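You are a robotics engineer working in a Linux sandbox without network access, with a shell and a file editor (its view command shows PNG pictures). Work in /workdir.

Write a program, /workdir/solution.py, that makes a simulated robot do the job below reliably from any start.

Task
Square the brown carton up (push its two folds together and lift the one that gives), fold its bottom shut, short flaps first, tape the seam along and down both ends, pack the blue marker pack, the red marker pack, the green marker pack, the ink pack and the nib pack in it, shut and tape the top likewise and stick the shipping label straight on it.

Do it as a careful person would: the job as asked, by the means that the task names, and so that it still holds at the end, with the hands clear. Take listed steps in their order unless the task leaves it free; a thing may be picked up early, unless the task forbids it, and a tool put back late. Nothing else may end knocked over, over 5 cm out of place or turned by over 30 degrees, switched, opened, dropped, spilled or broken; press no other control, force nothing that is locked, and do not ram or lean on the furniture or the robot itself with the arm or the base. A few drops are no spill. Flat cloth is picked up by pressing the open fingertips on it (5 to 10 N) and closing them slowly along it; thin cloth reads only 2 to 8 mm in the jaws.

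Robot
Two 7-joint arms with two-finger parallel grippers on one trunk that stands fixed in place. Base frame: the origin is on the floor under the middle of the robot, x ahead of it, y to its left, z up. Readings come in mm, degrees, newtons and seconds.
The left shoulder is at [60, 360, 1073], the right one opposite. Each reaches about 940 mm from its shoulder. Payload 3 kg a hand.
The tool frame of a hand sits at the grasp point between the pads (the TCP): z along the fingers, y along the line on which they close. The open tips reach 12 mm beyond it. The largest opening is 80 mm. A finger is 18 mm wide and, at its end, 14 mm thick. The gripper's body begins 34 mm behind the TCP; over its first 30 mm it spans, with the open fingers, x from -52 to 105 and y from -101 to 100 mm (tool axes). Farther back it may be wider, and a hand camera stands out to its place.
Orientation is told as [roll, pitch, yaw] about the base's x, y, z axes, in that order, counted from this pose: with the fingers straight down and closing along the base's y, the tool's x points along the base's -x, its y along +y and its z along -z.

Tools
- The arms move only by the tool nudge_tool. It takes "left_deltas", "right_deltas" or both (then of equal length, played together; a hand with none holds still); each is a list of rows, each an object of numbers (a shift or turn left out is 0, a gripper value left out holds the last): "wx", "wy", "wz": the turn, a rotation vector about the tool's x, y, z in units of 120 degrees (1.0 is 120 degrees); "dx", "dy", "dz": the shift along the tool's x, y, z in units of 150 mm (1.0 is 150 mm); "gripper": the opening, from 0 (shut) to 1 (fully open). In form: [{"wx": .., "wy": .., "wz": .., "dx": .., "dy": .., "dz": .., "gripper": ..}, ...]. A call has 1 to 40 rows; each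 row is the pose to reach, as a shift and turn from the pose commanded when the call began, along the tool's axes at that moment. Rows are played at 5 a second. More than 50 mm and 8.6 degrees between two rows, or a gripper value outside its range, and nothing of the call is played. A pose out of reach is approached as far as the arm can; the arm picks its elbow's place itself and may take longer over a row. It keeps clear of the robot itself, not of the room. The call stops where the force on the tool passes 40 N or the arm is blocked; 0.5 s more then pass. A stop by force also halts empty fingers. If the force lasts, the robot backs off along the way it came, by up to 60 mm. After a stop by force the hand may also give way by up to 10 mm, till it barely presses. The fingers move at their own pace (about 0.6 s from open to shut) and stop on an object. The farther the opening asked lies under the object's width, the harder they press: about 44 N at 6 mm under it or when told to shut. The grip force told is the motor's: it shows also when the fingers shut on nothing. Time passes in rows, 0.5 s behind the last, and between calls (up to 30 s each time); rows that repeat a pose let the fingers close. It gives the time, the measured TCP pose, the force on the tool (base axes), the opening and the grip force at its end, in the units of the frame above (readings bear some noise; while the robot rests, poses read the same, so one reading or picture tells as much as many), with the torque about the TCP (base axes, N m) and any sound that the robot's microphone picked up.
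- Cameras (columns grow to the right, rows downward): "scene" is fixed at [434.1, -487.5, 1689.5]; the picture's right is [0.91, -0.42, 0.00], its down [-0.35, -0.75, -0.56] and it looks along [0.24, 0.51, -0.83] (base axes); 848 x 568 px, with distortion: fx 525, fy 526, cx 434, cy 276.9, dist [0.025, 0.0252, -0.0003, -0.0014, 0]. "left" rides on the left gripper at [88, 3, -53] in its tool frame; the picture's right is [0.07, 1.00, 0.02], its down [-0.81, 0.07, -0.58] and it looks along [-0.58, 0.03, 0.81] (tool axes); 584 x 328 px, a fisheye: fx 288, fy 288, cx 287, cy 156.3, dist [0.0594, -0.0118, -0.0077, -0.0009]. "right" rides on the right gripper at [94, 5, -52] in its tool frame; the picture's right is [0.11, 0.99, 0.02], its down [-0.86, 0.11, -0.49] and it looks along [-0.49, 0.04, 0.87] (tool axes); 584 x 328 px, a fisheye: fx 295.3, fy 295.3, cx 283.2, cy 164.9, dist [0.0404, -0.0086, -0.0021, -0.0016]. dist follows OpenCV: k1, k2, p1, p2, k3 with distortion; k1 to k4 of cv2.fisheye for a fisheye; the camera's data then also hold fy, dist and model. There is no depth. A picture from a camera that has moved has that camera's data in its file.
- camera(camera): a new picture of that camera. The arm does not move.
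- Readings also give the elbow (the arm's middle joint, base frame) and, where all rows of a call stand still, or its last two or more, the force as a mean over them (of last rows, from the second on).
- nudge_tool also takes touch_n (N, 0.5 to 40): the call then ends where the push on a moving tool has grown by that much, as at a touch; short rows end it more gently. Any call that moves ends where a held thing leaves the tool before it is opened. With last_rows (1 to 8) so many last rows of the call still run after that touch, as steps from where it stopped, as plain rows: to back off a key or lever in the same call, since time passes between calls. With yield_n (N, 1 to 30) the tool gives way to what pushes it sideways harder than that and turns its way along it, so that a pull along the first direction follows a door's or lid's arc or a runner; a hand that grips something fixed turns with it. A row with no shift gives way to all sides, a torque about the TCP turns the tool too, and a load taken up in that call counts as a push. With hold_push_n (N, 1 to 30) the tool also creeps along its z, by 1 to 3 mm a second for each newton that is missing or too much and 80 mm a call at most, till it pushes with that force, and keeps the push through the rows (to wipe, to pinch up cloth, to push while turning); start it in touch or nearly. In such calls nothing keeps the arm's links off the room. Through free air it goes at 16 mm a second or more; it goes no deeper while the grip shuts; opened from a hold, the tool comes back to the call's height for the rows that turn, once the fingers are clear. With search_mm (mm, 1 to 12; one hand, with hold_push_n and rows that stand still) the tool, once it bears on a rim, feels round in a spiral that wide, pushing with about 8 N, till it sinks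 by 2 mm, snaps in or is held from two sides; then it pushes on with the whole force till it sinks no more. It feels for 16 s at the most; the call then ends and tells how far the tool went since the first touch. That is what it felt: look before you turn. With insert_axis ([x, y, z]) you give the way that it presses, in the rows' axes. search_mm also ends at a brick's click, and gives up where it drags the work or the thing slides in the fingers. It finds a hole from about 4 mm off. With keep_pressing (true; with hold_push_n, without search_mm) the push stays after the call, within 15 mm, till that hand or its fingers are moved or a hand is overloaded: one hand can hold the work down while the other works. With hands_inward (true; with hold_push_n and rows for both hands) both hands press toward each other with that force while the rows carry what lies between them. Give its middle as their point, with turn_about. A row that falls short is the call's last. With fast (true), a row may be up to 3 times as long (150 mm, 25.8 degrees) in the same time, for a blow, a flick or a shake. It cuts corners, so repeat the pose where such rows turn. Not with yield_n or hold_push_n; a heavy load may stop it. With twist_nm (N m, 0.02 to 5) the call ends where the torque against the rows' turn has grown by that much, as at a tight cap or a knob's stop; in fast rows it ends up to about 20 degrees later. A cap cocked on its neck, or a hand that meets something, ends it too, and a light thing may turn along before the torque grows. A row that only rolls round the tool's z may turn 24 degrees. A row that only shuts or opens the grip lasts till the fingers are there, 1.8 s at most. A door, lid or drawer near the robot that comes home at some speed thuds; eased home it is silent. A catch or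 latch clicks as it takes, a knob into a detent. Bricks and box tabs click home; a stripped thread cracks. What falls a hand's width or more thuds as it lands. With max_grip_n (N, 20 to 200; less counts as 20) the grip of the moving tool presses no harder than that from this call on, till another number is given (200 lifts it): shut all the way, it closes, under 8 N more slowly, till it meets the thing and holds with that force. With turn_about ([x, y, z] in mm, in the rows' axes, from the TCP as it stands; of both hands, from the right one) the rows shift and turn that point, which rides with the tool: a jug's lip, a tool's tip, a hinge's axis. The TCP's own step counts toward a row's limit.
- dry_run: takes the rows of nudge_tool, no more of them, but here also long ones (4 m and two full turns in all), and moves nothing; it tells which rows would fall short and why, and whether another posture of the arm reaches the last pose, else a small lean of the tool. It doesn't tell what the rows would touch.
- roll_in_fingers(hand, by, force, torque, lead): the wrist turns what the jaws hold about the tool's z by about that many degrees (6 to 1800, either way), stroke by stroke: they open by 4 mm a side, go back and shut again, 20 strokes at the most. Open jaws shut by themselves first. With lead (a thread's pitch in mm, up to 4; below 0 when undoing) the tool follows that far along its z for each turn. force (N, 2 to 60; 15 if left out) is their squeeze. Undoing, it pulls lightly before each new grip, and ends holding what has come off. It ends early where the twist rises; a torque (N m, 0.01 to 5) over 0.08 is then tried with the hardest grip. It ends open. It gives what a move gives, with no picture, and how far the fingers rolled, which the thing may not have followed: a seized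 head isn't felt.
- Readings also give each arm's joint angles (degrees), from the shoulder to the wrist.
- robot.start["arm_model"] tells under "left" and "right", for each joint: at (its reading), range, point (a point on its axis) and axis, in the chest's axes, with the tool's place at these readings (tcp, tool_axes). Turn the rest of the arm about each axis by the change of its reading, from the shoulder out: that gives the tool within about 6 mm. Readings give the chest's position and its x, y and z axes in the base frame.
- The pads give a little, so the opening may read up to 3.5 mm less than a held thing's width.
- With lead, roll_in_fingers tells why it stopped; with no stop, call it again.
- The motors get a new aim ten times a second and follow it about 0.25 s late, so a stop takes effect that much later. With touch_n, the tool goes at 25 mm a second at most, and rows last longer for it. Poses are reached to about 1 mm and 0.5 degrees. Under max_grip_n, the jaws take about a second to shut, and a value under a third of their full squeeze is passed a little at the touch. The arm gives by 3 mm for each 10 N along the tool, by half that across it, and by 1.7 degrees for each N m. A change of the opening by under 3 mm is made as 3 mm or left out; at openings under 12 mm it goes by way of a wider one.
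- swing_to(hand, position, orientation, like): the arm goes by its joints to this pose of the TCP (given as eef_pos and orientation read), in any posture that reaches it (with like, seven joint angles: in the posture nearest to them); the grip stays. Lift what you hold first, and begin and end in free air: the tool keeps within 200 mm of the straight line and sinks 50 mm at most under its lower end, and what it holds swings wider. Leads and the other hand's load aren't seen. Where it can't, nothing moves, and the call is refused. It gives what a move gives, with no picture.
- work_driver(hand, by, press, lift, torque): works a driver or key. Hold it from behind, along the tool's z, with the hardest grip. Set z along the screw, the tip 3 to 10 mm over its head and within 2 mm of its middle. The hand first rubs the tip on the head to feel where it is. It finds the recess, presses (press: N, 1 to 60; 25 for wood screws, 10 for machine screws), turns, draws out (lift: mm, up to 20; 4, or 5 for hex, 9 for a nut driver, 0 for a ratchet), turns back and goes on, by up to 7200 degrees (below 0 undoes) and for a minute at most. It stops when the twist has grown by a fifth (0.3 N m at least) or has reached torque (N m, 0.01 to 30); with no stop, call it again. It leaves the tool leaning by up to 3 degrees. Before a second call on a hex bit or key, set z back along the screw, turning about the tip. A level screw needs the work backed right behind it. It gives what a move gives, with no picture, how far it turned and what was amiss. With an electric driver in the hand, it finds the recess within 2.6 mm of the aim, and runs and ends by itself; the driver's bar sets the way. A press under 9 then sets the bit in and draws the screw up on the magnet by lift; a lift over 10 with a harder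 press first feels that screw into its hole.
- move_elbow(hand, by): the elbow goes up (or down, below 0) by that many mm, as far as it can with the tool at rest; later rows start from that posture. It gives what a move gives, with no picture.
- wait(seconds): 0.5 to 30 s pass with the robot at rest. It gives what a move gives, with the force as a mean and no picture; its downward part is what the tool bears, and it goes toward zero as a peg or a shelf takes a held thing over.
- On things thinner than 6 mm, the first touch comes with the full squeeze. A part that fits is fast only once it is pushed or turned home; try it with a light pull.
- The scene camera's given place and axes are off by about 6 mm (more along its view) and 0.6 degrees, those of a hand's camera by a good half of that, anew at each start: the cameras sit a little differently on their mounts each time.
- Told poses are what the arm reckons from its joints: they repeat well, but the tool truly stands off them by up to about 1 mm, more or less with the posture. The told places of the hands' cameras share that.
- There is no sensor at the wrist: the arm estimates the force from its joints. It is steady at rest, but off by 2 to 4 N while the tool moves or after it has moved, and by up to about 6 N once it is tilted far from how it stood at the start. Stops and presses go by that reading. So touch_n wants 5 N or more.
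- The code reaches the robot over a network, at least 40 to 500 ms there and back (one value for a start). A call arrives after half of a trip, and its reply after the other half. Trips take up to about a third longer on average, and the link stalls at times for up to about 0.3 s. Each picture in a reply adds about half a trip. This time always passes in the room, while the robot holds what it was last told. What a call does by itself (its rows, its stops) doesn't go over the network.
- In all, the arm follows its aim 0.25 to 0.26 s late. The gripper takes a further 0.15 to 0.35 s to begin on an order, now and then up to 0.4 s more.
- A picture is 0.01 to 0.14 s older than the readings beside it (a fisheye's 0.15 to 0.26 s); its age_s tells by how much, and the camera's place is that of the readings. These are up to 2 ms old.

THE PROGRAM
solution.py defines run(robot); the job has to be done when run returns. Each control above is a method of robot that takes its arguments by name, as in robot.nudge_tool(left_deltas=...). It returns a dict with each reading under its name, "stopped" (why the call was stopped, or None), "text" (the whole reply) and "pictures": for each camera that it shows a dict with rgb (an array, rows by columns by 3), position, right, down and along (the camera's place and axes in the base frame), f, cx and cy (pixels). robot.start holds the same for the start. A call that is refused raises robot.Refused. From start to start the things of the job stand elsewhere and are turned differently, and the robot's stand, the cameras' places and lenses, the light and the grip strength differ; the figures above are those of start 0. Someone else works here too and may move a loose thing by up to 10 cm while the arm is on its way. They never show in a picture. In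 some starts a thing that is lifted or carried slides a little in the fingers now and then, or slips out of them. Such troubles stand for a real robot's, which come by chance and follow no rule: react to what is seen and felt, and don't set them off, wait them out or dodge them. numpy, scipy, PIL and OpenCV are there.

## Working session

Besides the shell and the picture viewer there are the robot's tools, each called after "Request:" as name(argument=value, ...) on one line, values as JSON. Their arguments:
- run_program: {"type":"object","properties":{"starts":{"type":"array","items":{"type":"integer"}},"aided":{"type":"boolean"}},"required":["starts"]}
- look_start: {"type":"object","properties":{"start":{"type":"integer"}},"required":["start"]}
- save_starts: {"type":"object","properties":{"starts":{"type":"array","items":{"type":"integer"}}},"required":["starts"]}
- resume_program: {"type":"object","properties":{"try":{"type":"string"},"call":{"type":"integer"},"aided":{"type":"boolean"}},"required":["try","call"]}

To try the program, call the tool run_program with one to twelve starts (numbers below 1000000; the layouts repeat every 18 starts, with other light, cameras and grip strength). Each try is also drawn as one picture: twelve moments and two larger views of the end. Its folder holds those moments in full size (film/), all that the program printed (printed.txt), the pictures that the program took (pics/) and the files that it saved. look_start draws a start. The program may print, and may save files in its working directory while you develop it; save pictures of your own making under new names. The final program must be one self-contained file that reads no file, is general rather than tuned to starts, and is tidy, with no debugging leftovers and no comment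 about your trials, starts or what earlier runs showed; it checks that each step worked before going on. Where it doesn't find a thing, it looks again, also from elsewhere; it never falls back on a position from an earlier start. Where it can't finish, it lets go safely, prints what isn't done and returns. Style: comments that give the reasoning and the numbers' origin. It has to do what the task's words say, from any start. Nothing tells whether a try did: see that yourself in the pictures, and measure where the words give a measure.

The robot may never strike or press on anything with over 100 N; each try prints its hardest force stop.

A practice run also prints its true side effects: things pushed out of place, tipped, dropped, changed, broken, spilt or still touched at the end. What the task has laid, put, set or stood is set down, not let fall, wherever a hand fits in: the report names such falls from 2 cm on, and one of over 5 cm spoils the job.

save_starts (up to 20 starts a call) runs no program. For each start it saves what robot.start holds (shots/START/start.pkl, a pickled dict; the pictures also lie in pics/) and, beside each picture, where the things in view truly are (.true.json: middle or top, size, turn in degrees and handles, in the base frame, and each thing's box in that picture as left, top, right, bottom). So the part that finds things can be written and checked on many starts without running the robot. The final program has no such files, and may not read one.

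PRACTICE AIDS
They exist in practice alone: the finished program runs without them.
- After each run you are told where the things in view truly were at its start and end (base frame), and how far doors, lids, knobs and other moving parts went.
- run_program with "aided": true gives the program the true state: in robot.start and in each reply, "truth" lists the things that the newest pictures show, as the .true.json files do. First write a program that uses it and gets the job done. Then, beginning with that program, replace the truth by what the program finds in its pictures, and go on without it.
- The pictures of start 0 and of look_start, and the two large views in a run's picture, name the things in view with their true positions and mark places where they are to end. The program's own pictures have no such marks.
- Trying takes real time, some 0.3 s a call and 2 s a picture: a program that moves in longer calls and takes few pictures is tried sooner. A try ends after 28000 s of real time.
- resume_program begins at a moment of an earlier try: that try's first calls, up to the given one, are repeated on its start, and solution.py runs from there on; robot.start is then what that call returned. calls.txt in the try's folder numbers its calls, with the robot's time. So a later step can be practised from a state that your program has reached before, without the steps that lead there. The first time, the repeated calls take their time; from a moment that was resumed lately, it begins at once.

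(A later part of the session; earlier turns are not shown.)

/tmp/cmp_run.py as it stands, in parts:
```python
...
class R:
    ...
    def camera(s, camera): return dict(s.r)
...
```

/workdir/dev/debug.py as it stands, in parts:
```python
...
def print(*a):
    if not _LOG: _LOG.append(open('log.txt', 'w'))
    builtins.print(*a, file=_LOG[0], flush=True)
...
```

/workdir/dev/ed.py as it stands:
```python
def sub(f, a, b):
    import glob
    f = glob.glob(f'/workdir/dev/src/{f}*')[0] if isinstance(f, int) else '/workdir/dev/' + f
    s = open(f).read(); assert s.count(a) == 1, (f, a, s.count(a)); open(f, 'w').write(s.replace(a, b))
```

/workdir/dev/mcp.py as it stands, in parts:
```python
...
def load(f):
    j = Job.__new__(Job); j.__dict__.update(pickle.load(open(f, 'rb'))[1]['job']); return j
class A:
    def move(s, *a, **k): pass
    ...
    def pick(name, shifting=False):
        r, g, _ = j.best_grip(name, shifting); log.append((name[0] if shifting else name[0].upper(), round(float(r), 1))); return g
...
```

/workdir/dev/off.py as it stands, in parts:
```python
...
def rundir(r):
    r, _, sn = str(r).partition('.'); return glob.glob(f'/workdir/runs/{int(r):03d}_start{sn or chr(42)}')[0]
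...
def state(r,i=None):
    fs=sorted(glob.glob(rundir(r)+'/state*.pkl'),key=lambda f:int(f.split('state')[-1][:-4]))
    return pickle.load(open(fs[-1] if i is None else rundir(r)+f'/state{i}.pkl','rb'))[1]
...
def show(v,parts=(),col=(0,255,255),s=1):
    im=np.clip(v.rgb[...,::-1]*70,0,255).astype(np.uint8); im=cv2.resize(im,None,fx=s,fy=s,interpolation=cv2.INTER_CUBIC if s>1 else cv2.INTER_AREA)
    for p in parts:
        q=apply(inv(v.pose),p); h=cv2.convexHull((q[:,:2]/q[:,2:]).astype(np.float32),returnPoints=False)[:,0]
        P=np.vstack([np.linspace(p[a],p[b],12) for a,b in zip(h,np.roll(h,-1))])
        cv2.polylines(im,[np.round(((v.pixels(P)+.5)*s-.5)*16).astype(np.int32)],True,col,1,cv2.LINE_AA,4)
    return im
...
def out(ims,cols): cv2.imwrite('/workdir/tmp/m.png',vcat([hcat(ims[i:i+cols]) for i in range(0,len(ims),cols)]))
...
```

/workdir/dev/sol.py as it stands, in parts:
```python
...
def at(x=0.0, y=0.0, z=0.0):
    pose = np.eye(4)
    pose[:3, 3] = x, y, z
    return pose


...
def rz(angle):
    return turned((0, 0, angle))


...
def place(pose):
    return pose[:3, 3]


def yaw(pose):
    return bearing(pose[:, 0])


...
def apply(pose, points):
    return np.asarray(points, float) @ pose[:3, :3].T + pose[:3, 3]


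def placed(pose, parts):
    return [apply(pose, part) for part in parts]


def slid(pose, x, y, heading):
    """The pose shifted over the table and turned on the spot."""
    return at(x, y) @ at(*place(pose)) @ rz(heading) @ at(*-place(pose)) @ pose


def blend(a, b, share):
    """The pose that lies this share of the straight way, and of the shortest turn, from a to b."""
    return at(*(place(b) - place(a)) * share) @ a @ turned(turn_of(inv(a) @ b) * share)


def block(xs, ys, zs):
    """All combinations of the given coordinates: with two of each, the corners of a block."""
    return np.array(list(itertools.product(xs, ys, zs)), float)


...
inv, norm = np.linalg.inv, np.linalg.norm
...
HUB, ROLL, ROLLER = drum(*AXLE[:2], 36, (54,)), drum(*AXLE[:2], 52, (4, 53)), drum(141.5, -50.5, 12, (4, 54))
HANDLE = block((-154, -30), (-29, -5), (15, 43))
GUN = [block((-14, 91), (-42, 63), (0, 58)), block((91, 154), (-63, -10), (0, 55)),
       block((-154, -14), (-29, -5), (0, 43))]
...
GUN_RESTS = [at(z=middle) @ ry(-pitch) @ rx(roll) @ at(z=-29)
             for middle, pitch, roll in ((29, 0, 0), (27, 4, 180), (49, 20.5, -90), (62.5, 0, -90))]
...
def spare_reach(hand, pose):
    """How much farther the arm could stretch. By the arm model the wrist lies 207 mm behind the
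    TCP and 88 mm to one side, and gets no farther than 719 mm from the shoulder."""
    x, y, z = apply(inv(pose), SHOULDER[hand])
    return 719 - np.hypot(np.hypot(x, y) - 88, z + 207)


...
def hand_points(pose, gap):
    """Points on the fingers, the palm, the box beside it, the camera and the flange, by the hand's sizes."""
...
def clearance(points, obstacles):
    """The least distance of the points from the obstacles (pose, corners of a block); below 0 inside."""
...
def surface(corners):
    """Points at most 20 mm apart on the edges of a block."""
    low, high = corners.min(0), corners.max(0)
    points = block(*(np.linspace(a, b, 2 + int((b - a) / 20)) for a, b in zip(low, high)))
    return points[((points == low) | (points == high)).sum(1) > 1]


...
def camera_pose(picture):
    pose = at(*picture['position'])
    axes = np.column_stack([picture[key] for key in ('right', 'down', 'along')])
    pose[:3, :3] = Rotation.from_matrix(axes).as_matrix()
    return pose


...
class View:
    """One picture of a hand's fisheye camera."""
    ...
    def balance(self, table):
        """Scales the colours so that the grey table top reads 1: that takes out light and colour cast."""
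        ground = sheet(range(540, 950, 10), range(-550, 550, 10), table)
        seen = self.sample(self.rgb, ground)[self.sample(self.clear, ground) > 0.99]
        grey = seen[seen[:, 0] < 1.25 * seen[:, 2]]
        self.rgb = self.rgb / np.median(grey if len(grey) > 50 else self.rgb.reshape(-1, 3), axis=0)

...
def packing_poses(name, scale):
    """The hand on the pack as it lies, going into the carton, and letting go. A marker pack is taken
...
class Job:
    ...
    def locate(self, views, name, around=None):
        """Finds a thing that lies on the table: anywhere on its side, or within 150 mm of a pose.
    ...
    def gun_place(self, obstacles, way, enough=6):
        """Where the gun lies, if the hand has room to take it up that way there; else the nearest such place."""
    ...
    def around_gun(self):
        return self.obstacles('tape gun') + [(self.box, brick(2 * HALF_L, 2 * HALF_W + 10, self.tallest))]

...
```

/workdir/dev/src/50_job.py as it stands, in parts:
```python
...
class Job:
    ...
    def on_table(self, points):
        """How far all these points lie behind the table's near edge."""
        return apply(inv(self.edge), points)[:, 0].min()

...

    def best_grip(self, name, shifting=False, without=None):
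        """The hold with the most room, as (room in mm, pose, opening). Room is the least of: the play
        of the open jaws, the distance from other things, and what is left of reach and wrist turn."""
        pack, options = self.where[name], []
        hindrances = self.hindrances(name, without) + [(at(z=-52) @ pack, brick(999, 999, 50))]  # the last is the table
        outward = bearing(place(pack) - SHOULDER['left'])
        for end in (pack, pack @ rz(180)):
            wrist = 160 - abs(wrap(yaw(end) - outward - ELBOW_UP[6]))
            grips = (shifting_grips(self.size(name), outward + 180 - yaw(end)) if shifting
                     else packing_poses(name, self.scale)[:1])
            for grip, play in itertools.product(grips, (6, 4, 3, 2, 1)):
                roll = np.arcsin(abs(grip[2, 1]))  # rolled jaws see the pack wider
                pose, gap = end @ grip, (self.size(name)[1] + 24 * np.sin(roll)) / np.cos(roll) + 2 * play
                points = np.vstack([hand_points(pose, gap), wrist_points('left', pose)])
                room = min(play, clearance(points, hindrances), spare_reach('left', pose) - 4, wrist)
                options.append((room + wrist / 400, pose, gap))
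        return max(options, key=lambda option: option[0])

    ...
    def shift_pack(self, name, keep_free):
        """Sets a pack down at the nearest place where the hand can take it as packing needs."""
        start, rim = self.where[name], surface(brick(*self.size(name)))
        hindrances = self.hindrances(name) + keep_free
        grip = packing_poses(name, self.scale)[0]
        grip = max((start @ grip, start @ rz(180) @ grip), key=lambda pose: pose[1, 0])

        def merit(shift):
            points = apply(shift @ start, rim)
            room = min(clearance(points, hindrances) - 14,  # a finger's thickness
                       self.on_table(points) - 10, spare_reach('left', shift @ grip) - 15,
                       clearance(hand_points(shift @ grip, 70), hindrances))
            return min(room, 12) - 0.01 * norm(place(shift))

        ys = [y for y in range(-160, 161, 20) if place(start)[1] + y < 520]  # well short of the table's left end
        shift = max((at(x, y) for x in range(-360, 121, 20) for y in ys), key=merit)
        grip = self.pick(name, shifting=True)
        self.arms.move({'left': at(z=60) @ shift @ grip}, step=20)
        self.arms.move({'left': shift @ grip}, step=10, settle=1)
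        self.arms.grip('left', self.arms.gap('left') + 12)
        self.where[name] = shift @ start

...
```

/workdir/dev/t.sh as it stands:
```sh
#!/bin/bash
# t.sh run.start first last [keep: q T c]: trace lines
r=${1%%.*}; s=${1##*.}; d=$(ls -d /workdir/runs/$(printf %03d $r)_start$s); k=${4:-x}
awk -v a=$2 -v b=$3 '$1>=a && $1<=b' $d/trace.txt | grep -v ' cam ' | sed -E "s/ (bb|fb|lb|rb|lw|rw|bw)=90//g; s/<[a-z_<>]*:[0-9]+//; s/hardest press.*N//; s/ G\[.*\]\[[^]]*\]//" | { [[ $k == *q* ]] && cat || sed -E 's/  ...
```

```bash
cd /workdir/dev; cp -r src src_111; python3 - <<'EOF'
from ed import sub
sub(50, '''    def best_grip(self, name, shifting=False, without=None):
        """The hold with the most room, as (room in mm, pose, opening). Room is the least of: the play
        of the open jaws, the distance from other things, and what is left of reach and wrist turn."""
        pack, options = self.where[name], []
''', '''    def best_grip(self, name, shifting=False, without=None, shift=at()):
        """The hold with the most room, as (room in mm, pose, opening). Room is the least of: the play
        of the open jaws, the distance from other things, and what is left of reach and wrist turn.
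        It can also be asked for as it would be without a neighbour, or after a shift of the pack."""
        pack, options = shift @ self.where[name], []
''')
a = open('src/50_job.py').read(); i = a.index('        grip = packing_poses(name, self.scale)[0]\n'); k = a.index("        self.arms.move({'left': at(z=60) @ shift @ grip}")
sub(50, a[i:k], '''        grip = self.best_grip(name, shifting=True)[1]

        def merit(shift):  # room to set it down and to take it again, and no longer a way than needed
            points = apply(shift @ start, rim)
            room = min(clearance(points, hindrances) - 14,  # a finger's thickness
                       self.on_table(points) - 10, spare_reach('left', shift @ grip) - 5)
            if room > 0:
                room = min(room, clearance(hand_points(shift @ grip, 70), hindrances),
                           2 * min(self.best_grip(name, shift=shift)[0], 6))
            return room - 0.01 * norm(place(shift @ start - start)) - 0.02 * abs(yaw(shift))

        ys = [y for y in range(-160, 161, 20) if place(start)[1] + y < 520]  # well short of the table's left end
        shift = max((slid(start, *way) @ inv(start) for way in block(range(-360, 121, 20), ys, (-25, 0, 25))), key=merit)
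        self.pick(name, shifting=True)
''')
EOF
python3 build.py; time python3 mcp.py 11
```

```text
[0, 1, 2, 3, 4, 5, 6, 7, 8, 9, 10, 11, 12, 13, 14, 15, 16, 17]
198 trials; tight 18 under 1: 7 mean picks 6.89 undisturbed [5, 8, 6, 6, 7, 7, 7, 8, 7, 7, 8, 6, 6, 8, 7, 7, 7, 7] cpu 5.2
3 3 i->[949. 437.  88.] B6.3 R6.3 G6.3 i-13.2 I6.0 N6.3
17 4 n->[888. 124.  93.] B6.1 R3.4 G6.0 i6.3 I6.3 n-11.7 N6.3
4 4 n->[904. 119.  84.] B6.3 R6.0 G3.9 i6.3 I6.3 n-11.0 N6.3
15 9 n->[874.  87. 154.] B6.3 R4.0 G6.3 i6.3 I6.3 n-5.1 N6.3
0 10 b->[667. 393. 110.] b-3.5 B6.0 R6.3 G6.3 I6.3 N6.1
17 9 n->[851. 121. 115.] B6.1 R3.4 G6.0 i6.3 I6.3 n-2.4 N6.4
1 5 b->[795. 157. 103.] n4.3 b6.4 b6.4 B-0.4 R6.0 g6.3 G6.0 I6.3 N6.3
6 3 i->[932. 300.  67.] B6.3 R4.0 G6.1 i1.9 I6.2 n6.3 N6.3
17 0  B6.1 R3.4 G6.0 i6.3 I6.3 n2.0 N6.3
17 1 r->[613. 192.  82.] B6.1 R6.0 G6.0 i6.3 I6.3 n2.0 N6.3
17 2 g->[811. 196.  89.] B6.1 R3.4 G3.0 i6.3 I6.3 n2.0 N6.3
17 3 i->[873. 334.  78.] B6.1 R3.4 G6.0 i6.3 I6.1 n2.0 N6.3
17 5 b->[600. 204. 108.] b6.4 B6.0 R3.4 G6.0 i6.3 I6.3 n2.0 N6.3
17 6 r->[687. 248.  67.] B6.1 R4.1 G6.0 i6.3 I6.3 n2.0 N6.3
real	8m34.190s
user	17m0.347s
sys	0m0.151s
```

```bash
cd /workdir/dev; python3 - <<'EOF'
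from ed import sub
sub(50, '''                room = min(room, clearance(hand_points(shift @ grip, 70), hindrances),
                           2 * min(self.best_grip(name, shift=shift)[0], 6))
''', '''                way = at(z=60) @ blend(grip, shift @ grip, 0.5), shift @ grip
                room = min(room, clearance(np.vstack([hand_points(pose, 70) for pose in way]), hindrances),
                           2 * min(self.best_grip(name, shift=shift)[0], 6))
''')
sub(50, '''        ys = [y for y in range(-160, 161, 20) if place(start)[1] + y < 520]  # well short of the table's left end
        shift = max((slid(start, *way) @ inv(start) for way in block(range(-360, 121, 20), ys, (-25, 0, 25))), key=merit)
''', '''        ys = np.arange(-160, 520 - place(start)[1], 20)  # up to well short of the table's left end
        shifts = [slid(start, *offset) @ inv(start) for offset in block(range(-360, 121, 20), ys, (-25, 0, 25))]
        shift = max(shifts, key=merit)
''')
EOF
python3 build.py
cat > /tmp/q.py <<'EOF'
import sys; sys.path.insert(0,'/workdir/dev')
from mcp import *
j = load(rundir('113.213') + '/state6.pkl'); print(place(j.box), place(j.edge), yaw(j.edge), place(j.where['label']), j.tallest)
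body = np.vstack([surface(part) for part in GUN]); O = j.around_gun()[-3:]
def terms(gun, way=hanging_way):
    poses = way(gun)
    return dict(body=[round(clearance(np.vstack([apply(pose @ inv(poses[0]) @ gun, body) for pose in poses[::3]]), [o])) for o in O], hand=[round(clearance(np.vstack([hand_points(p, 56) for p in poses[::2]]), [o])) for o in O], edge=round(j.on_table(apply(gun, GUN[0])) - 60), nose=round(j.on_table(apply(gun, GUN[1]))), reach=[round(spare_reach('right', poses[e]) - 5) for e in (0, -1)])
g = at(709, -376, j.table) @ rz(160) @ GUN_RESTS[1]; j.where['tape gun'] = g
print(terms(g))
for _ in range(3):
    g = j.where['tape gun'] = j.gun_place(j.around_gun(), hanging_way); print(place(g), yaw(g), terms(g))
print(terms(at(715, -320, j.table) @ rz(180) @ GUN_RESTS[1]))
EOF
python3 /tmp/q.py; cd ../runs/112_start213/pics; ls *_right.png | tr '\n' ' ' | sed 's/_right.png//g'
```

```text
[650.  -90.  735.4] [514.9  -1.8 734.7] -7.0 [ 732.  -497.8  809.7] 251.0
{'body': [1, 38, 96], 'hand': [-23, 22, 108], 'edge': 78, 'nose': 73, 'reach': [24, 184]}
[ 710.9 -286.7  791.3] 169.99999999999997 {'body': [104, 128, 29], 'hand': [23, 51, 33], 'edge': 72, 'nose': 69, 'reach': [18, 180]}
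[ 710.9 -286.7  791.3] 169.99999999999997 {'body': [104, 128, 29], 'hand': [23, 51, 33], 'edge': 72, 'nose': 69, 'reach': [18, 180]}
[ 710.9 -286.7  791.3] 169.99999999999997 {'body': [104, 128, 29], 'hand': [23, 51, 33], 'edge': 72, 'nose': 69, 'reach': [18, 180]}
{'body': [72, 89, 59], 'hand': [11, 49, 45], 'edge': 78, 'nose': 84, 'reach': [8, 175]}
000 006 012 018 024 030 036 041 054 060 089 094 121 155 161 176 182 186 259 264 269 273 276 279 282 295 299 315 320 323 336 339 342 345 358 361 364 368 380 383 396 399 409 414 417 430 433 445 448 461 464 467 470 483 486 495 500 504 516 519 522 525 538 541 554 557 560 563 575 578 582 585 594 599 602 615 618 621 624 636 639 652 655 667 670 673 676 
```

```bash
cd /workdir/dev; cat >> off.py <<'EOF'
def pview(r, n, st, hand='right'):
    f = rundir(r) + f'/pics/{n:03d}_{hand}'; p = json.load(open(f + '.json')); p['rgb'] = cv2.imread(f + '.png')[..., ::-1]
    v = View(hand, p, camera_pose(p) @ inv(st['eyes']['mount'][hand]), 80); v.pose = v.pose @ st['eyes']['error'][hand]; v.balance(st['job']['table']); return v
EOF
cat > /tmp/q.py <<'EOF'
import sys; sys.path.insert(0,'/workdir/dev')
from mcp import *
j = load(rundir('113.213') + '/state6.pkl'); st = state('113.213', 6); ims = []
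for a, b in ((182,186),(264,269),(273,276),(279,282),(295,299),(320,323),(336,339),(342,345),(358,361),(364,368),(380,383),(396,399),(414,417)):
    V = [pview('112.213', n, st) for n in (a, b)]
    try: g = j.locate(V, 'tape gun')
    except Setback: print(a, 'none'); continue
    print(a, apply(g, (0,0,29)) - (0,0,j.table), round(yaw(g)), g[2,2].round(1))
    im = show(V[0], placed(g, [HANDLE, ROLL, ROLLER]))[20:260, 110:470]; cv2.putText(im, str(a), (3, 16), 0, .6, (0,255,0), 2); ims.append(im)
out(ims, 4)
EOF
python3 /tmp/q.py
```

```text
182 [ 665.2 -356.8   29. ] -1 1.0
264 none
273 [ 781.7 -389.7   27. ] 178 -1.0
279 [ 782.7 -391.1   27. ] 176 -1.0
295 [ 710.7 -359.4   27. ] 153 -1.0
320 [ 709.7 -354.4   27. ] 152 -1.0
336 [ 709.4 -354.5   27. ] 152 -1.0
342 [ 709.2 -357.9   27. ] 153 -1.0
358 [ 709.5 -357.6   27. ] 153 -1.0
364 [ 708.7 -361.3   27. ] 154 -1.0
380 [ 711.1 -359.3   27. ] 153 -1.0
396 [ 695.3 -352.7   27. ] 153 -1.0
414 [ 695.  -351.7   27. ] 153 -1.0
```

View /workdir/tmp/m.png

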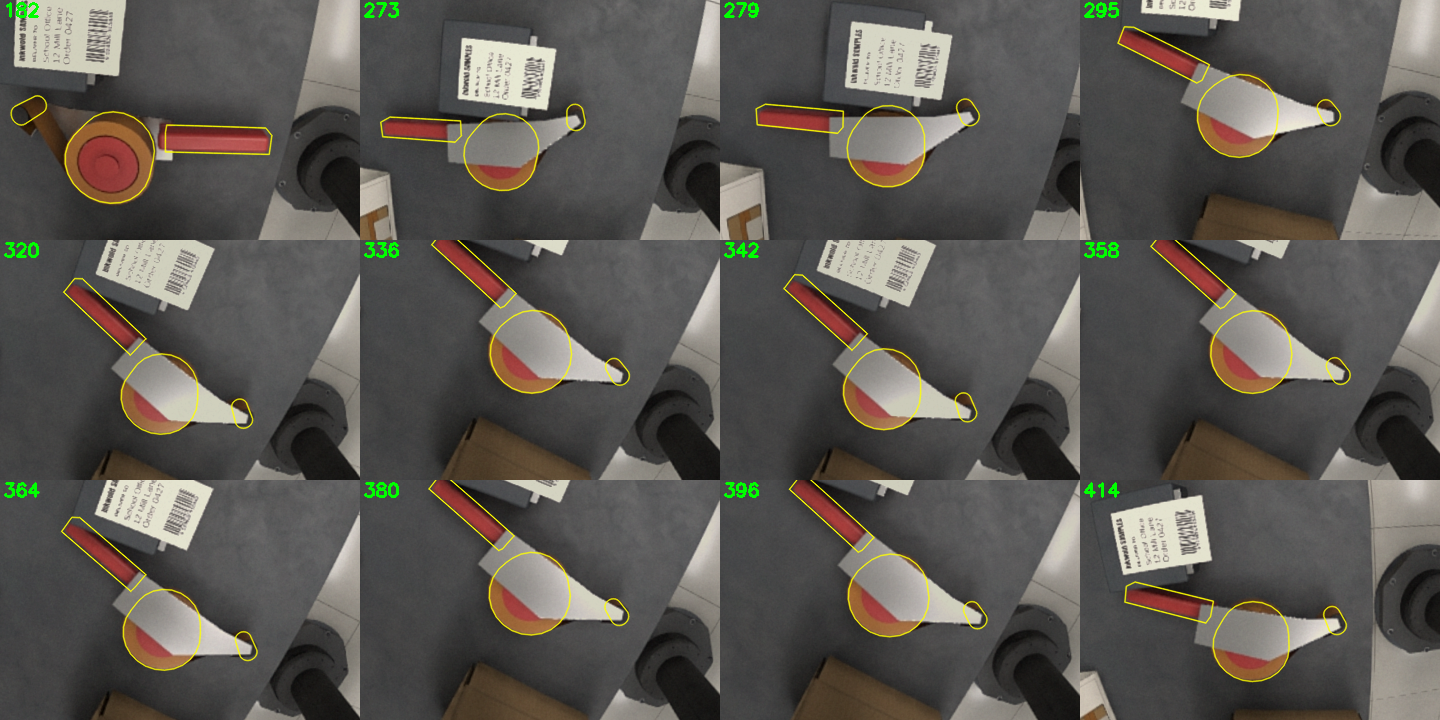

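```bash
cd /workdir/dev; grep "^== [67] " ../runs/113_start210/log.txt | cut -c1-60; n=$(grep -m1 snap ../runs/113_start210/trace.txt | cut -d' ' -f1); W=170 ./t.sh 113.210 $((n-14)) $((n+2)) T; for r in 112 113; do awk '$1>=150 && $1<=262 {printf "%s%s%.1f ", ($1%10==0?"["$1"]":""), substr($4,1,1), $2-p} {p=$2}' ../runs/${r}_start210/calls.txt; echo; done; for r in 112 113; do awk '$1>=26 && $1<=100 {printf "%s%s%.1f ", ($1%10==0?"["$1"]":""), substr($4,1,1), $2-p} {p=$2}' ../runs/${r}_start216/calls.txt; echo; done; grep -h -m1 "lift:" ../runs/{104,113}_*/trace.txt | sed -E 's/ (T|q|F)\[[^]]*\]//g; s/ c=.*//' | cut -c1-130
```

```text
== 6 taping the bottom call=141 t=274 real=264 c=[647,-42,87
== 7 tipping the carton call=239 t=460 real=457 c=[647,-43,8
203 roll:1380 lF[-4,-1,13] R[435,94,319] e[-0.8,0.1,0.0] F[1,0,-3] g24.1 T[0.5,0.8,0.0]
204 roll:1380 lF[-4,-1,13] R[435,94,319] e[-0.6,0.1,-0.1] F[0,0,-4] g24.4 T[0.5,0.7,-0.1]
205 roll:1380 lF[-3,-1,13] R[435,94,319] e[-0.5,0.1,-0.2] F[0,0,-3] g24.8 T[0.4,0.8,0.0]
206 roll:1380 lF[-3,-1,13] R[435,94,319] e[-0.5,0.3,-0.3] F[0,1,-3] g25.4 T[0.4,0.8,-0.0]
207 roll:1380 lF[-3,-1,13] R[435,94,319] e[-0.3,0.3,0.1] F[0,0,-4] g25.7 T[0.5,0.8,0.0]
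208 roll:1380 lF[-3,-1,13] R[435,94,319] e[-0.4,0.5,0.3] F[0,0,-4] g26.4 T[0.6,0.8,0.1]
209 roll:1380 lF[-3,-1,13] R[435,94,319] e[-0.5,0.7,-0.1] F[0,0,-3] g26.7 T[0.6,0.7,0.1]
210 roll:1380 lF[-2,-1,13] R[435,94,319] e[-1.0,0.4,-0.3] F[0,0,-3] g27.1 T[0.5,0.8,0.1]
211 roll:1380 lF[-3,-1,13] R[435,94,319] e[-1.1,0.4,-0.1] F[0,0,-4] g27.4 T[0.5,0.9,0.0]
212 roll:1380 lF[-2,-1,13] R[435,94,319] e[-1.0,0.7,-0.1] F[-1,0,-3] g27.7 T[0.5,0.9,0.0]
213 roll:1380 lF[-2,-1,13] R[435,94,319] e[-1.6,0.9,-0.3] F[-2,0,-3] g28.1 T[0.5,0.9,-0.1]!!  heard: rip
214 roll:1380 lF[-2,-2,13] R[435,94,302] e[-1.7,0.1,0.2] F[-1,0,-3] g28.4 T[0.5,0.9,0.1]!!  heard: rip
215 roll:1380 lF[-2,-2,13] R[435,94,284] e[-1.1,0.8,0.1] F[0,0,-2] g28.4 T[0.5,0.9,0.0]!!  heard: rip
216 roll:1380 lF[-2,-2,13] R[442,92,290] e[-0.4,0.0,0.1] F[1,-1,-2] g28.4 T[0.4,0.7,-0.1]
217 roll:1380 lF[-2,-1,13] R[450,90,296] e[-0.8,0.1,-0.3] F[-1,0,-3] g28.4 T[0.4,0.8,-0.2]!!  heard: snap
218 roll:1380 lF[-2,-1,13] R[406,102,296] e[-0.1,-0.1,0.1] F[4,-1,-3] g26.4 T[0.4,0.3,0.0]
219 roll:1380 lF[-2,-2,13] R[503,75,358] e[0.1,0.0,0.0] F[3,0,-3] g22.1 T[0.4,0.4,-0.1]
[150]n1.7 c0.1 n0.9 s2.4 n1.7 c0.1 n1.2 s1.3 n2.4 n2.7 [160]n2.0 n3.6 n4.7 n2.6 s2.6 n1.2 n1.2 n3.8 n1.3 n1.4 [170]n1.8 n1.8 n1.3 n1.2 n1.2 n1.3 n1.2 n1.2 n1.2 n1.2 [180]n1.3 n1.2 n1.2 n1.4 n1.2 n1.2 n1.3 n2.0 n2.0 n3.7 [190]n1.6 n1.6 n1.6 n6.1 n4.8 n8.6 n0.8 n4.0 n2.4 n1.8 [200]n1.4 n1.5 n1.6 n1.2 n1.2 n1.3 n1.2 n1.2 n1.2 n1.2 [210]n1.3 n1.2 n1.2 n1.3 n1.2 n1.2 n1.2 n1.3 n2.0 n2.0 [220]n1.6 n1.7 n1.6 n1.6 n1.6 n2.2 n2.3 n1.4 n1.4 s2.7 [230]n1.7 n8.6 n2.3 n5.7 n2.2 n1.2 n1.7 n1.4 n1.4 s2.2 [240]n1.4 s1.4 s2.4 n2.4 c0.1 c0.2 s1.4 n1.1 s1.6 n1.7 [250]c0.3 n0.9 s2.5 n1.6 c0.1 n1.2 s1.3 n2.4 n2.7 n2.0 [260]n3.7 n4.7 n2.6 
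[150]s1.7 n1.6 c0.1 n0.9 s2.5 n1.6 c0.1 n1.2 s1.4 n2.4 [160]n2.4 n2.0 n3.7 n4.7 n2.6 s2.6 n1.2 n1.3 n3.2 n1.2 [170]n1.2 n1.9 n1.8 n1.2 n1.2 n1.3 n1.2 n1.2 n1.2 n1.3 [180]n1.2 n1.2 n2.0 n2.1 n1.3 n3.4 n1.7 n1.6 n1.6 n1.4 [190]n6.1 n4.8 n8.6 n0.8 n3.9 n2.4 n2.2 n1.4 n1.5 n1.6 [200]n1.2 n1.2 n1.3 n1.2 n1.2 n1.3 n1.2 n1.2 n1.2 n1.3 [210]n1.2 n1.2 n1.2 n1.3 n2.0 n2.0 n1.6 n1.7 n2.2 n2.6 [220]n1.4 n1.5 s2.8 n1.7 n8.6 n2.4 n5.7 n2.2 n1.3 n1.6 [230]s2.2 s1.2 n1.9 c0.1 c0.2 s2.7 s2.8 n1.8 c0.1 c0.2 [240]n1.1 s2.9 s3.4 n2.6 n2.4 n5.5 n2.4 n1.8 n1.8 s4.5 [250]s4.3 n2.4 c0.1 c0.2 s2.3 s3.8 n2.2 n2.5 n2.0 n8.3 [260]n2.8 n1.9 n1.4 
s9.9 s1.7 n1.6 c0.1 [30]c0.2 s4.0 s3.2 n1.6 c0.1 n2.0 n1.8 n1.4 n4.0 n1.4 [40]s2.8 s2.0 n1.6 c0.1 c0.2 s3.8 s3.0 n1.6 c0.1 n1.8 [50]n1.8 n1.4 n3.3 n1.3 s2.6 s1.9 n1.6 c0.1 c0.2 s3.8 [60]s2.9 n1.6 c0.1 n1.8 n1.8 n1.4 n2.6 n1.4 s2.5 s2.0 [70]n1.6 c0.1 c0.1 s1.9 s2.0 n1.6 c0.1 c0.1 n2.1 n1.8 [80]n1.6 n1.6 n0.8 n1.2 n1.2 n0.9 n2.0 n1.8 n1.4 n1.4 [90]n1.4 n1.2 s2.4 n1.8 n1.0 s2.9 n1.0 s1.7 s2.8 n2.3 [100]c0.1 
s9.0 s2.3 n2.4 c0.0 [30]c0.2 s3.9 s3.3 n1.5 c0.1 n1.8 n1.8 n1.4 n4.1 n1.5 [40]s2.6 s2.7 n2.3 c0.1 c0.2 s4.4 s3.0 n2.4 c0.1 n2.0 [50]n1.8 n1.3 n3.3 n1.4 s2.5 s2.1 n1.6 c0.1 c0.1 s4.6 [60]s2.9 n1.5 c0.1 n2.6 n1.8 n1.4 n2.6 n2.2 s2.5 s2.1 [70]n1.6 c0.1 c0.2 s1.9 s2.0 n1.6 c0.1 c0.1 n2.1 n1.8 [80]n1.6 n1.4 n0.8 n1.7 n1.3 n1.5 n1.2 n0.8 n2.0 n4.0 [90]n6.0 n1.8 n6.6 n8.0 n1.4 n1.0 s3.0 s2.3 n2.4 c0.1 [100]c0.2 
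```

```bash
cd /workdir/dev; for d in ../runs/{104,113}_*; do grep -h -m1 -B1 " lift:\| square_up:.* L.* R.*lw=[0-9][0-9]" $d/trace.txt | head -1 | sed -E 's/ (T|q)\[[^]]*\]//g; s/ c=.*lw/ lw/' | cut -c1-150; done; cat > ../solution.py <<'EOF'
def run(robot):
    s = robot.start
    for k in s:
        if k.endswith(('eef_pos', 'force', 'gap', 'orientation')): print(k, s[k], end='; ')
    print([(x['name'][13:], x['centre'], x.get('now', x.get('yaw'))) for x in s['truth'] if x['name'] in ('brown carton', 'brown carton left wall', 'brown carton back wall')] if isinstance(s.get('truth'), list) else type(s.get('truth')))
    for c in ('scene', 'left', 'right'): robot.camera(camera=c)
EOF
W=190 ./t.sh 113.216 78 89 c
```

```text
59 square_up:1007<attempt:777 L[622,95,14] e[1.7,12.0,-1.2] F[-2,22,0] g0.0 R[618,-221,23] e[0.3,-11.3,-1.0] F[-1,-24,2] g79.9 lw=2
59 square_up:1007<attempt:777 L[715,192,14] e[2.6,12.3,-0.3] F[4,21,0] g0.0 R[668,-120,23] e[0.2,-11.2,-1.8] F[-4,-23,2] g80.0 lw=2
59 square_up:1007<attempt:777 L[621,106,14] e[2.0,12.6,-1.4] F[0,26,-1] g0.0 R[612,-210,23] e[0.4,-12.2,-0.9] F[-1,-25,0] g80.2 lw=2 rw=2
60 square_up:1007<attempt:777 L[729,116,14] e[5.2,12.6,0.8] F[6,20,0] g0.0 R[621,-181,23] e[-2.2,-10.1,-1.7] F[-8,-20,3] g80.2 lw=2 rw=2
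59 square_up:1007<attempt:777 L[694,160,13] e[1.9,12.6,-0.5] F[1,21,3] g0.0 R[672,-154,24] e[0.7,-12.2,-1.1] F[-4,-23,1] g80.0 lw=2
60 square_up:1007<attempt:777 L[632,175,14] e[1.9,12.0,0.0] F[0,23,0] g0.0 R[616,-140,23] e[0.8,-11.7,-0.7] F[-1,-23,2] g80.0 lw=2 rw=2
60 square_up:1007<attempt:777 L[734,263,14] e[2.1,12.7,1.1] F[4,22,-1] g0.0 R[681,-49,24] e[1.1,-11.5,-1.2] F[-7,-23,2] g80.1 lw=2 rw=2
61 square_up:1007<attempt:777 L[655,256,15] e[1.2,12.3,-0.3] F[1,24,0] g0.0 R[650,-60,23] e[2.3,-12.2,-1.3] F[-2,-26,1] g80.2 lw=2
73 square_up:1007<attempt:777 L[635,242,14] e[0.4,12.1,-0.4] F[0,23,-1] g0.0 R[652,-73,23] e[2.5,-12.7,-1.4] F[0,-23,1] g80.2 lw=2
59 square_up:1007<attempt:777 L[732,113,14] e[4.8,12.7,1.5] F[7,19,1] g0.0 R[616,-181,24] e[-2.2,-10.2,-2.2] F[-8,-21,1] g80.1 lw=2
60 square_up:1081<attempt:827 L[651,255,14] e[0.6,12.0,-0.5] F[0,22,1] g0.0 R[652,-61,23] e[2.7,-12.2,-1.0] F[-1,-24,1] g80.2 lw=2 rw=2
73 square_up:1081<attempt:827 L[634,234,14] e[0.6,12.1,0.4] F[-2,23,3] g0.0 R[649,-81,23] e[2.5,-12.1,-0.7] F[0,-22,5] g79.9 lw=2
58 square_up:1081<attempt:827 L[625,96,14] e[2.2,12.5,-1.2] F[0,23,1] g0.0 R[616,-220,23] e[1.0,-11.9,-0.4] F[-2,-23,0] g80.1 lw=2
88 square_up:1081<attempt:827 L[674,267,13] e[-0.5,11.8,-1.3] F[-4,23,0] g0.0 R[709,-47,24] e[3.8,-12.6,-1.2] F[3,-25,2] g80.1 lw=2
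59 square_up:1081<attempt:827 L[734,112,14] e[5.4,12.2,1.0] F[8,21,0] g0.0 R[618,-181,24] e[-2.6,-10.1,-2.3] F[-11,-19,1] g80.0 lw=2 rw=2
78 square_up:1065 L[672,288,44] e[0.4,-0.1,-0.0] F[-2,0,-1] g0.0 R[711,-68,53] e[0.6,0.7,0.8] F[0,0,2] g80.0 c=[686,160,743],-84,0 lw=2
79 square_up:1066 L[672,288,14] e[-0.1,-0.4,-0.4] F[-1,-1,-2] g0.0 R[711,-68,23] e[0.6,0.7,-0.3] F[-1,-1,2] g80.0 c=[686,160,743],-84,0 lw=2
80 square_up:1070 L[672,288,11] e[-0.0,-0.5,1.0] F[-3,-1,2] g0.0 c=[686,160,743],-84,0 lw=2
81 square_up:1070 L[672,288,9] e[-0.0,-0.6,3.0] F[-5,-1,6] g0.0 c=[686,160,743],-84,0 lw=2
82 square_up:1072 L[672,288,13] e[-0.2,-0.6,-0.5] F[-2,-1,-1] g0.0 c=[686,160,743],-84,0 lw=2
83 square_up:1070 R[711,-68,20] e[0.6,1.1,0.9] F[-1,-1,4] g80.0 c=[686,160,743],-84,0 lw=2
84 square_up:1070 R[711,-68,18] e[0.6,0.5,1.4] F[-2,1,6] g79.9 c=[686,160,746],-84,1 lw=2
85 square_up:1070 R[711,-68,16] e[0.9,0.6,2.0] F[-1,1,7] g80.0 c=[686,160,747],-84,2 lw=2
86 square_up:1070 R[711,-68,15] e[1.0,0.7,2.7] F[-1,0,8] g80.0 c=[686,160,747],-84,2 lw=2
87 square_up:1072 R[711,-68,24] e[0.6,0.1,-0.8] F[0,0,-1] g80.0 c=[686,160,743],-84,0 lw=2
88 square_up:1081 L[674,267,13] e[-0.5,11.8,-1.3] F[-4,23,0] g0.0 R[709,-47,24] e[3.8,-12.6,-1.2] F[3,-25,2] g80.1 c=[686,159,743],-83,0 lw=2
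89 square_up:1084 L[675,258,13] e[-0.4,4.4,-1.4] F[-2,9,-1] g0.0 R[710,-53,93] e[1.7,-3.8,0.5] F[0,-8,2] g80.0 c=[687,142,743],-83,0 lw=30
```

Request:
resume_program(try="112_start216", call=86, aided=true)

```text
start 216: the program ran to its end; ended at 141 s after 3 calls; force stops 0; side effects: none; picture: runs/114_start216/film.png
truly, at the start (base frame, mm): brown carton middle [667.0, 127.0, 743.0], turned -62.0 degrees; marker pack middle [638.0, 406.0, 752.0], turned -70.0 degrees; brown carton inside top [628.0, 106.0, 820.0], turned -62.0 degrees; marker pack middle [549.0, 363.0, 752.0], turned -93.0 degrees; marker pack middle [722.0, 403.0, 752.0], turned -70.0 degrees; ink pack middle [799.0, 436.0, 761.0], turned -86.0 degrees; nib pack middle [852.0, 363.0, 761.0], turned -100.0 degrees; shipping label middle [788.0, -369.0, 817.0], turned -114.0 degrees; brown carton back bottom flap middle [660.0, -47.0, 752.0], turned to 0.0 degrees (shut 90.0, open 0.0); red tape gun middle [733.0, -207.0, 770.0], turned -11.0 degrees; brown carton back wall middle [738.0, -5.0, 752.0], turned to 178.0 degrees (shut 90.0, open 0.0); brown carton back top flap middle [816.0, 37.0, 752.0], turned to 0.0 degrees (shut 90.0, open 0.0); brown carton front bottom flap middle [589.0, 85.0, 743.0], turned to 0.0 degrees (shut 90.0, open 0.0); brown carton left bottom flap middle [576.0, 118.0, 750.0], turned to 0.0 degrees (shut 90.0, open 0.0); label feeder middle [812.0, -380.0, 779.0], turned -114.0 degrees; brown carton left wall middle [651.0, 158.0, 750.0], turned to 2.0 degrees (shut 90.0, open 0.0)
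truly, at the end (base frame, mm): brown carton middle [691.0, 147.0, 743.0], turned -83.0 degrees; marker pack middle [638.0, 406.0, 752.0], turned -70.0 degrees; brown carton inside top [647.0, 142.0, 820.0], turned -83.0 degrees; marker pack middle [549.0, 363.0, 752.0], turned -93.0 degrees; marker pack middle [722.0, 403.0, 752.0], turned -70.0 degrees; ink pack middle [799.0, 436.0, 761.0], turned -86.0 degrees; nib pack middle [852.0, 363.0, 761.0], turned -100.0 degrees; shipping label middle [788.0, -369.0, 817.0], turned -114.0 degrees; brown carton back wall middle [709.0, -2.0, 752.0], turned to 178.0 degrees (shut 90.0, open 0.0); brown carton left wall middle [687.0, 182.0, 750.0], turned to 2.0 degrees (shut 90.0, open 0.0); brown carton back bottom flap middle [621.0, -12.0, 752.0], turned to 0.4 degrees (shut 90.0, open 0.0); brown carton back top flap middle [797.0, 9.0, 752.0], turned to 0.0 degrees (shut 90.0, open 0.0); brown carton left bottom flap middle [602.0, 172.0, 750.0], turned to 0.0 degrees (shut 90.0, open 0.0); brown carton left top flap middle [771.0, 192.0, 750.0], turned to 0.0 degrees (shut 90.0, open 0.0); brown carton front bottom flap middle [603.0, 136.0, 743.0], turned to 0.0 degrees (shut 90.0, open 0.0); brown carton front top flap middle [779.0, 158.0, 743.0], turned to 0.0 degrees (shut 90.0, open 0.0)
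truly, parts that move: brown carton back bottom flap turns from 90 (shut) to 0 (open) degrees: 0 at the start, 0 to 0.4 on the way, 0.4 at the end; brown carton back wall turns from 90 (shut) to 0 (open) degrees: 178 at the start, 178 to 178 on the way, 178 at the end; brown carton back top flap turns from 90 (shut) to 0 (open) degrees: 0 at the start, 0 to 0 on the way, 0 at the end; brown carton front bottom flap turns from 90 (shut) to 0 (open) degrees: 0 at the start, 0 to 0 on the way, 0 at the end; brown carton left bottom flap turns from 90 (shut) to 0 (open) degrees: 0 at the start, 0 to 0 on the way, 0 at the end; brown carton left wall turns from 90 (shut) to 0 (open) degrees: 2 at the start, 2 to 2 on the way, 2 at the end; brown carton left top flap turns from 90 (shut) to 0 (open) degrees: 0 at the start, 0 to 0 on the way, 0 at the end; brown carton front top flap turns from 90 (shut) to 0 (open) degrees: 0 at the start, 0 to 0 on the way, 0 at the end
left_eef_pos [675.6, 267.3, 755.8]; left_orientation [0.0, -7.1, -83.3]; left_wrist_force [-1.3, -0.5, -2.5]; left_mean force [-1.37, -0.07, -2.43]; left_finger_gap 0.0; left_grip_force 13.3; right_eef_pos [713.8, -46.8, 771.9]; right_orientation [5.0, 0.1, 7.1]; right_wrist_force [-1.1, 0.8, 0.5]; right_mean force [-0.64, 0.58, 0.58]; right_finger_gap 80.0; right_grip_force 0.0; [('', [691.0, 147.0, 743.0], -83.0), ('back wall', [709.0, -2.0, 752.0], 178.0), ('left wall', [687.0, 182.0, 750.0], 2.0)]
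```

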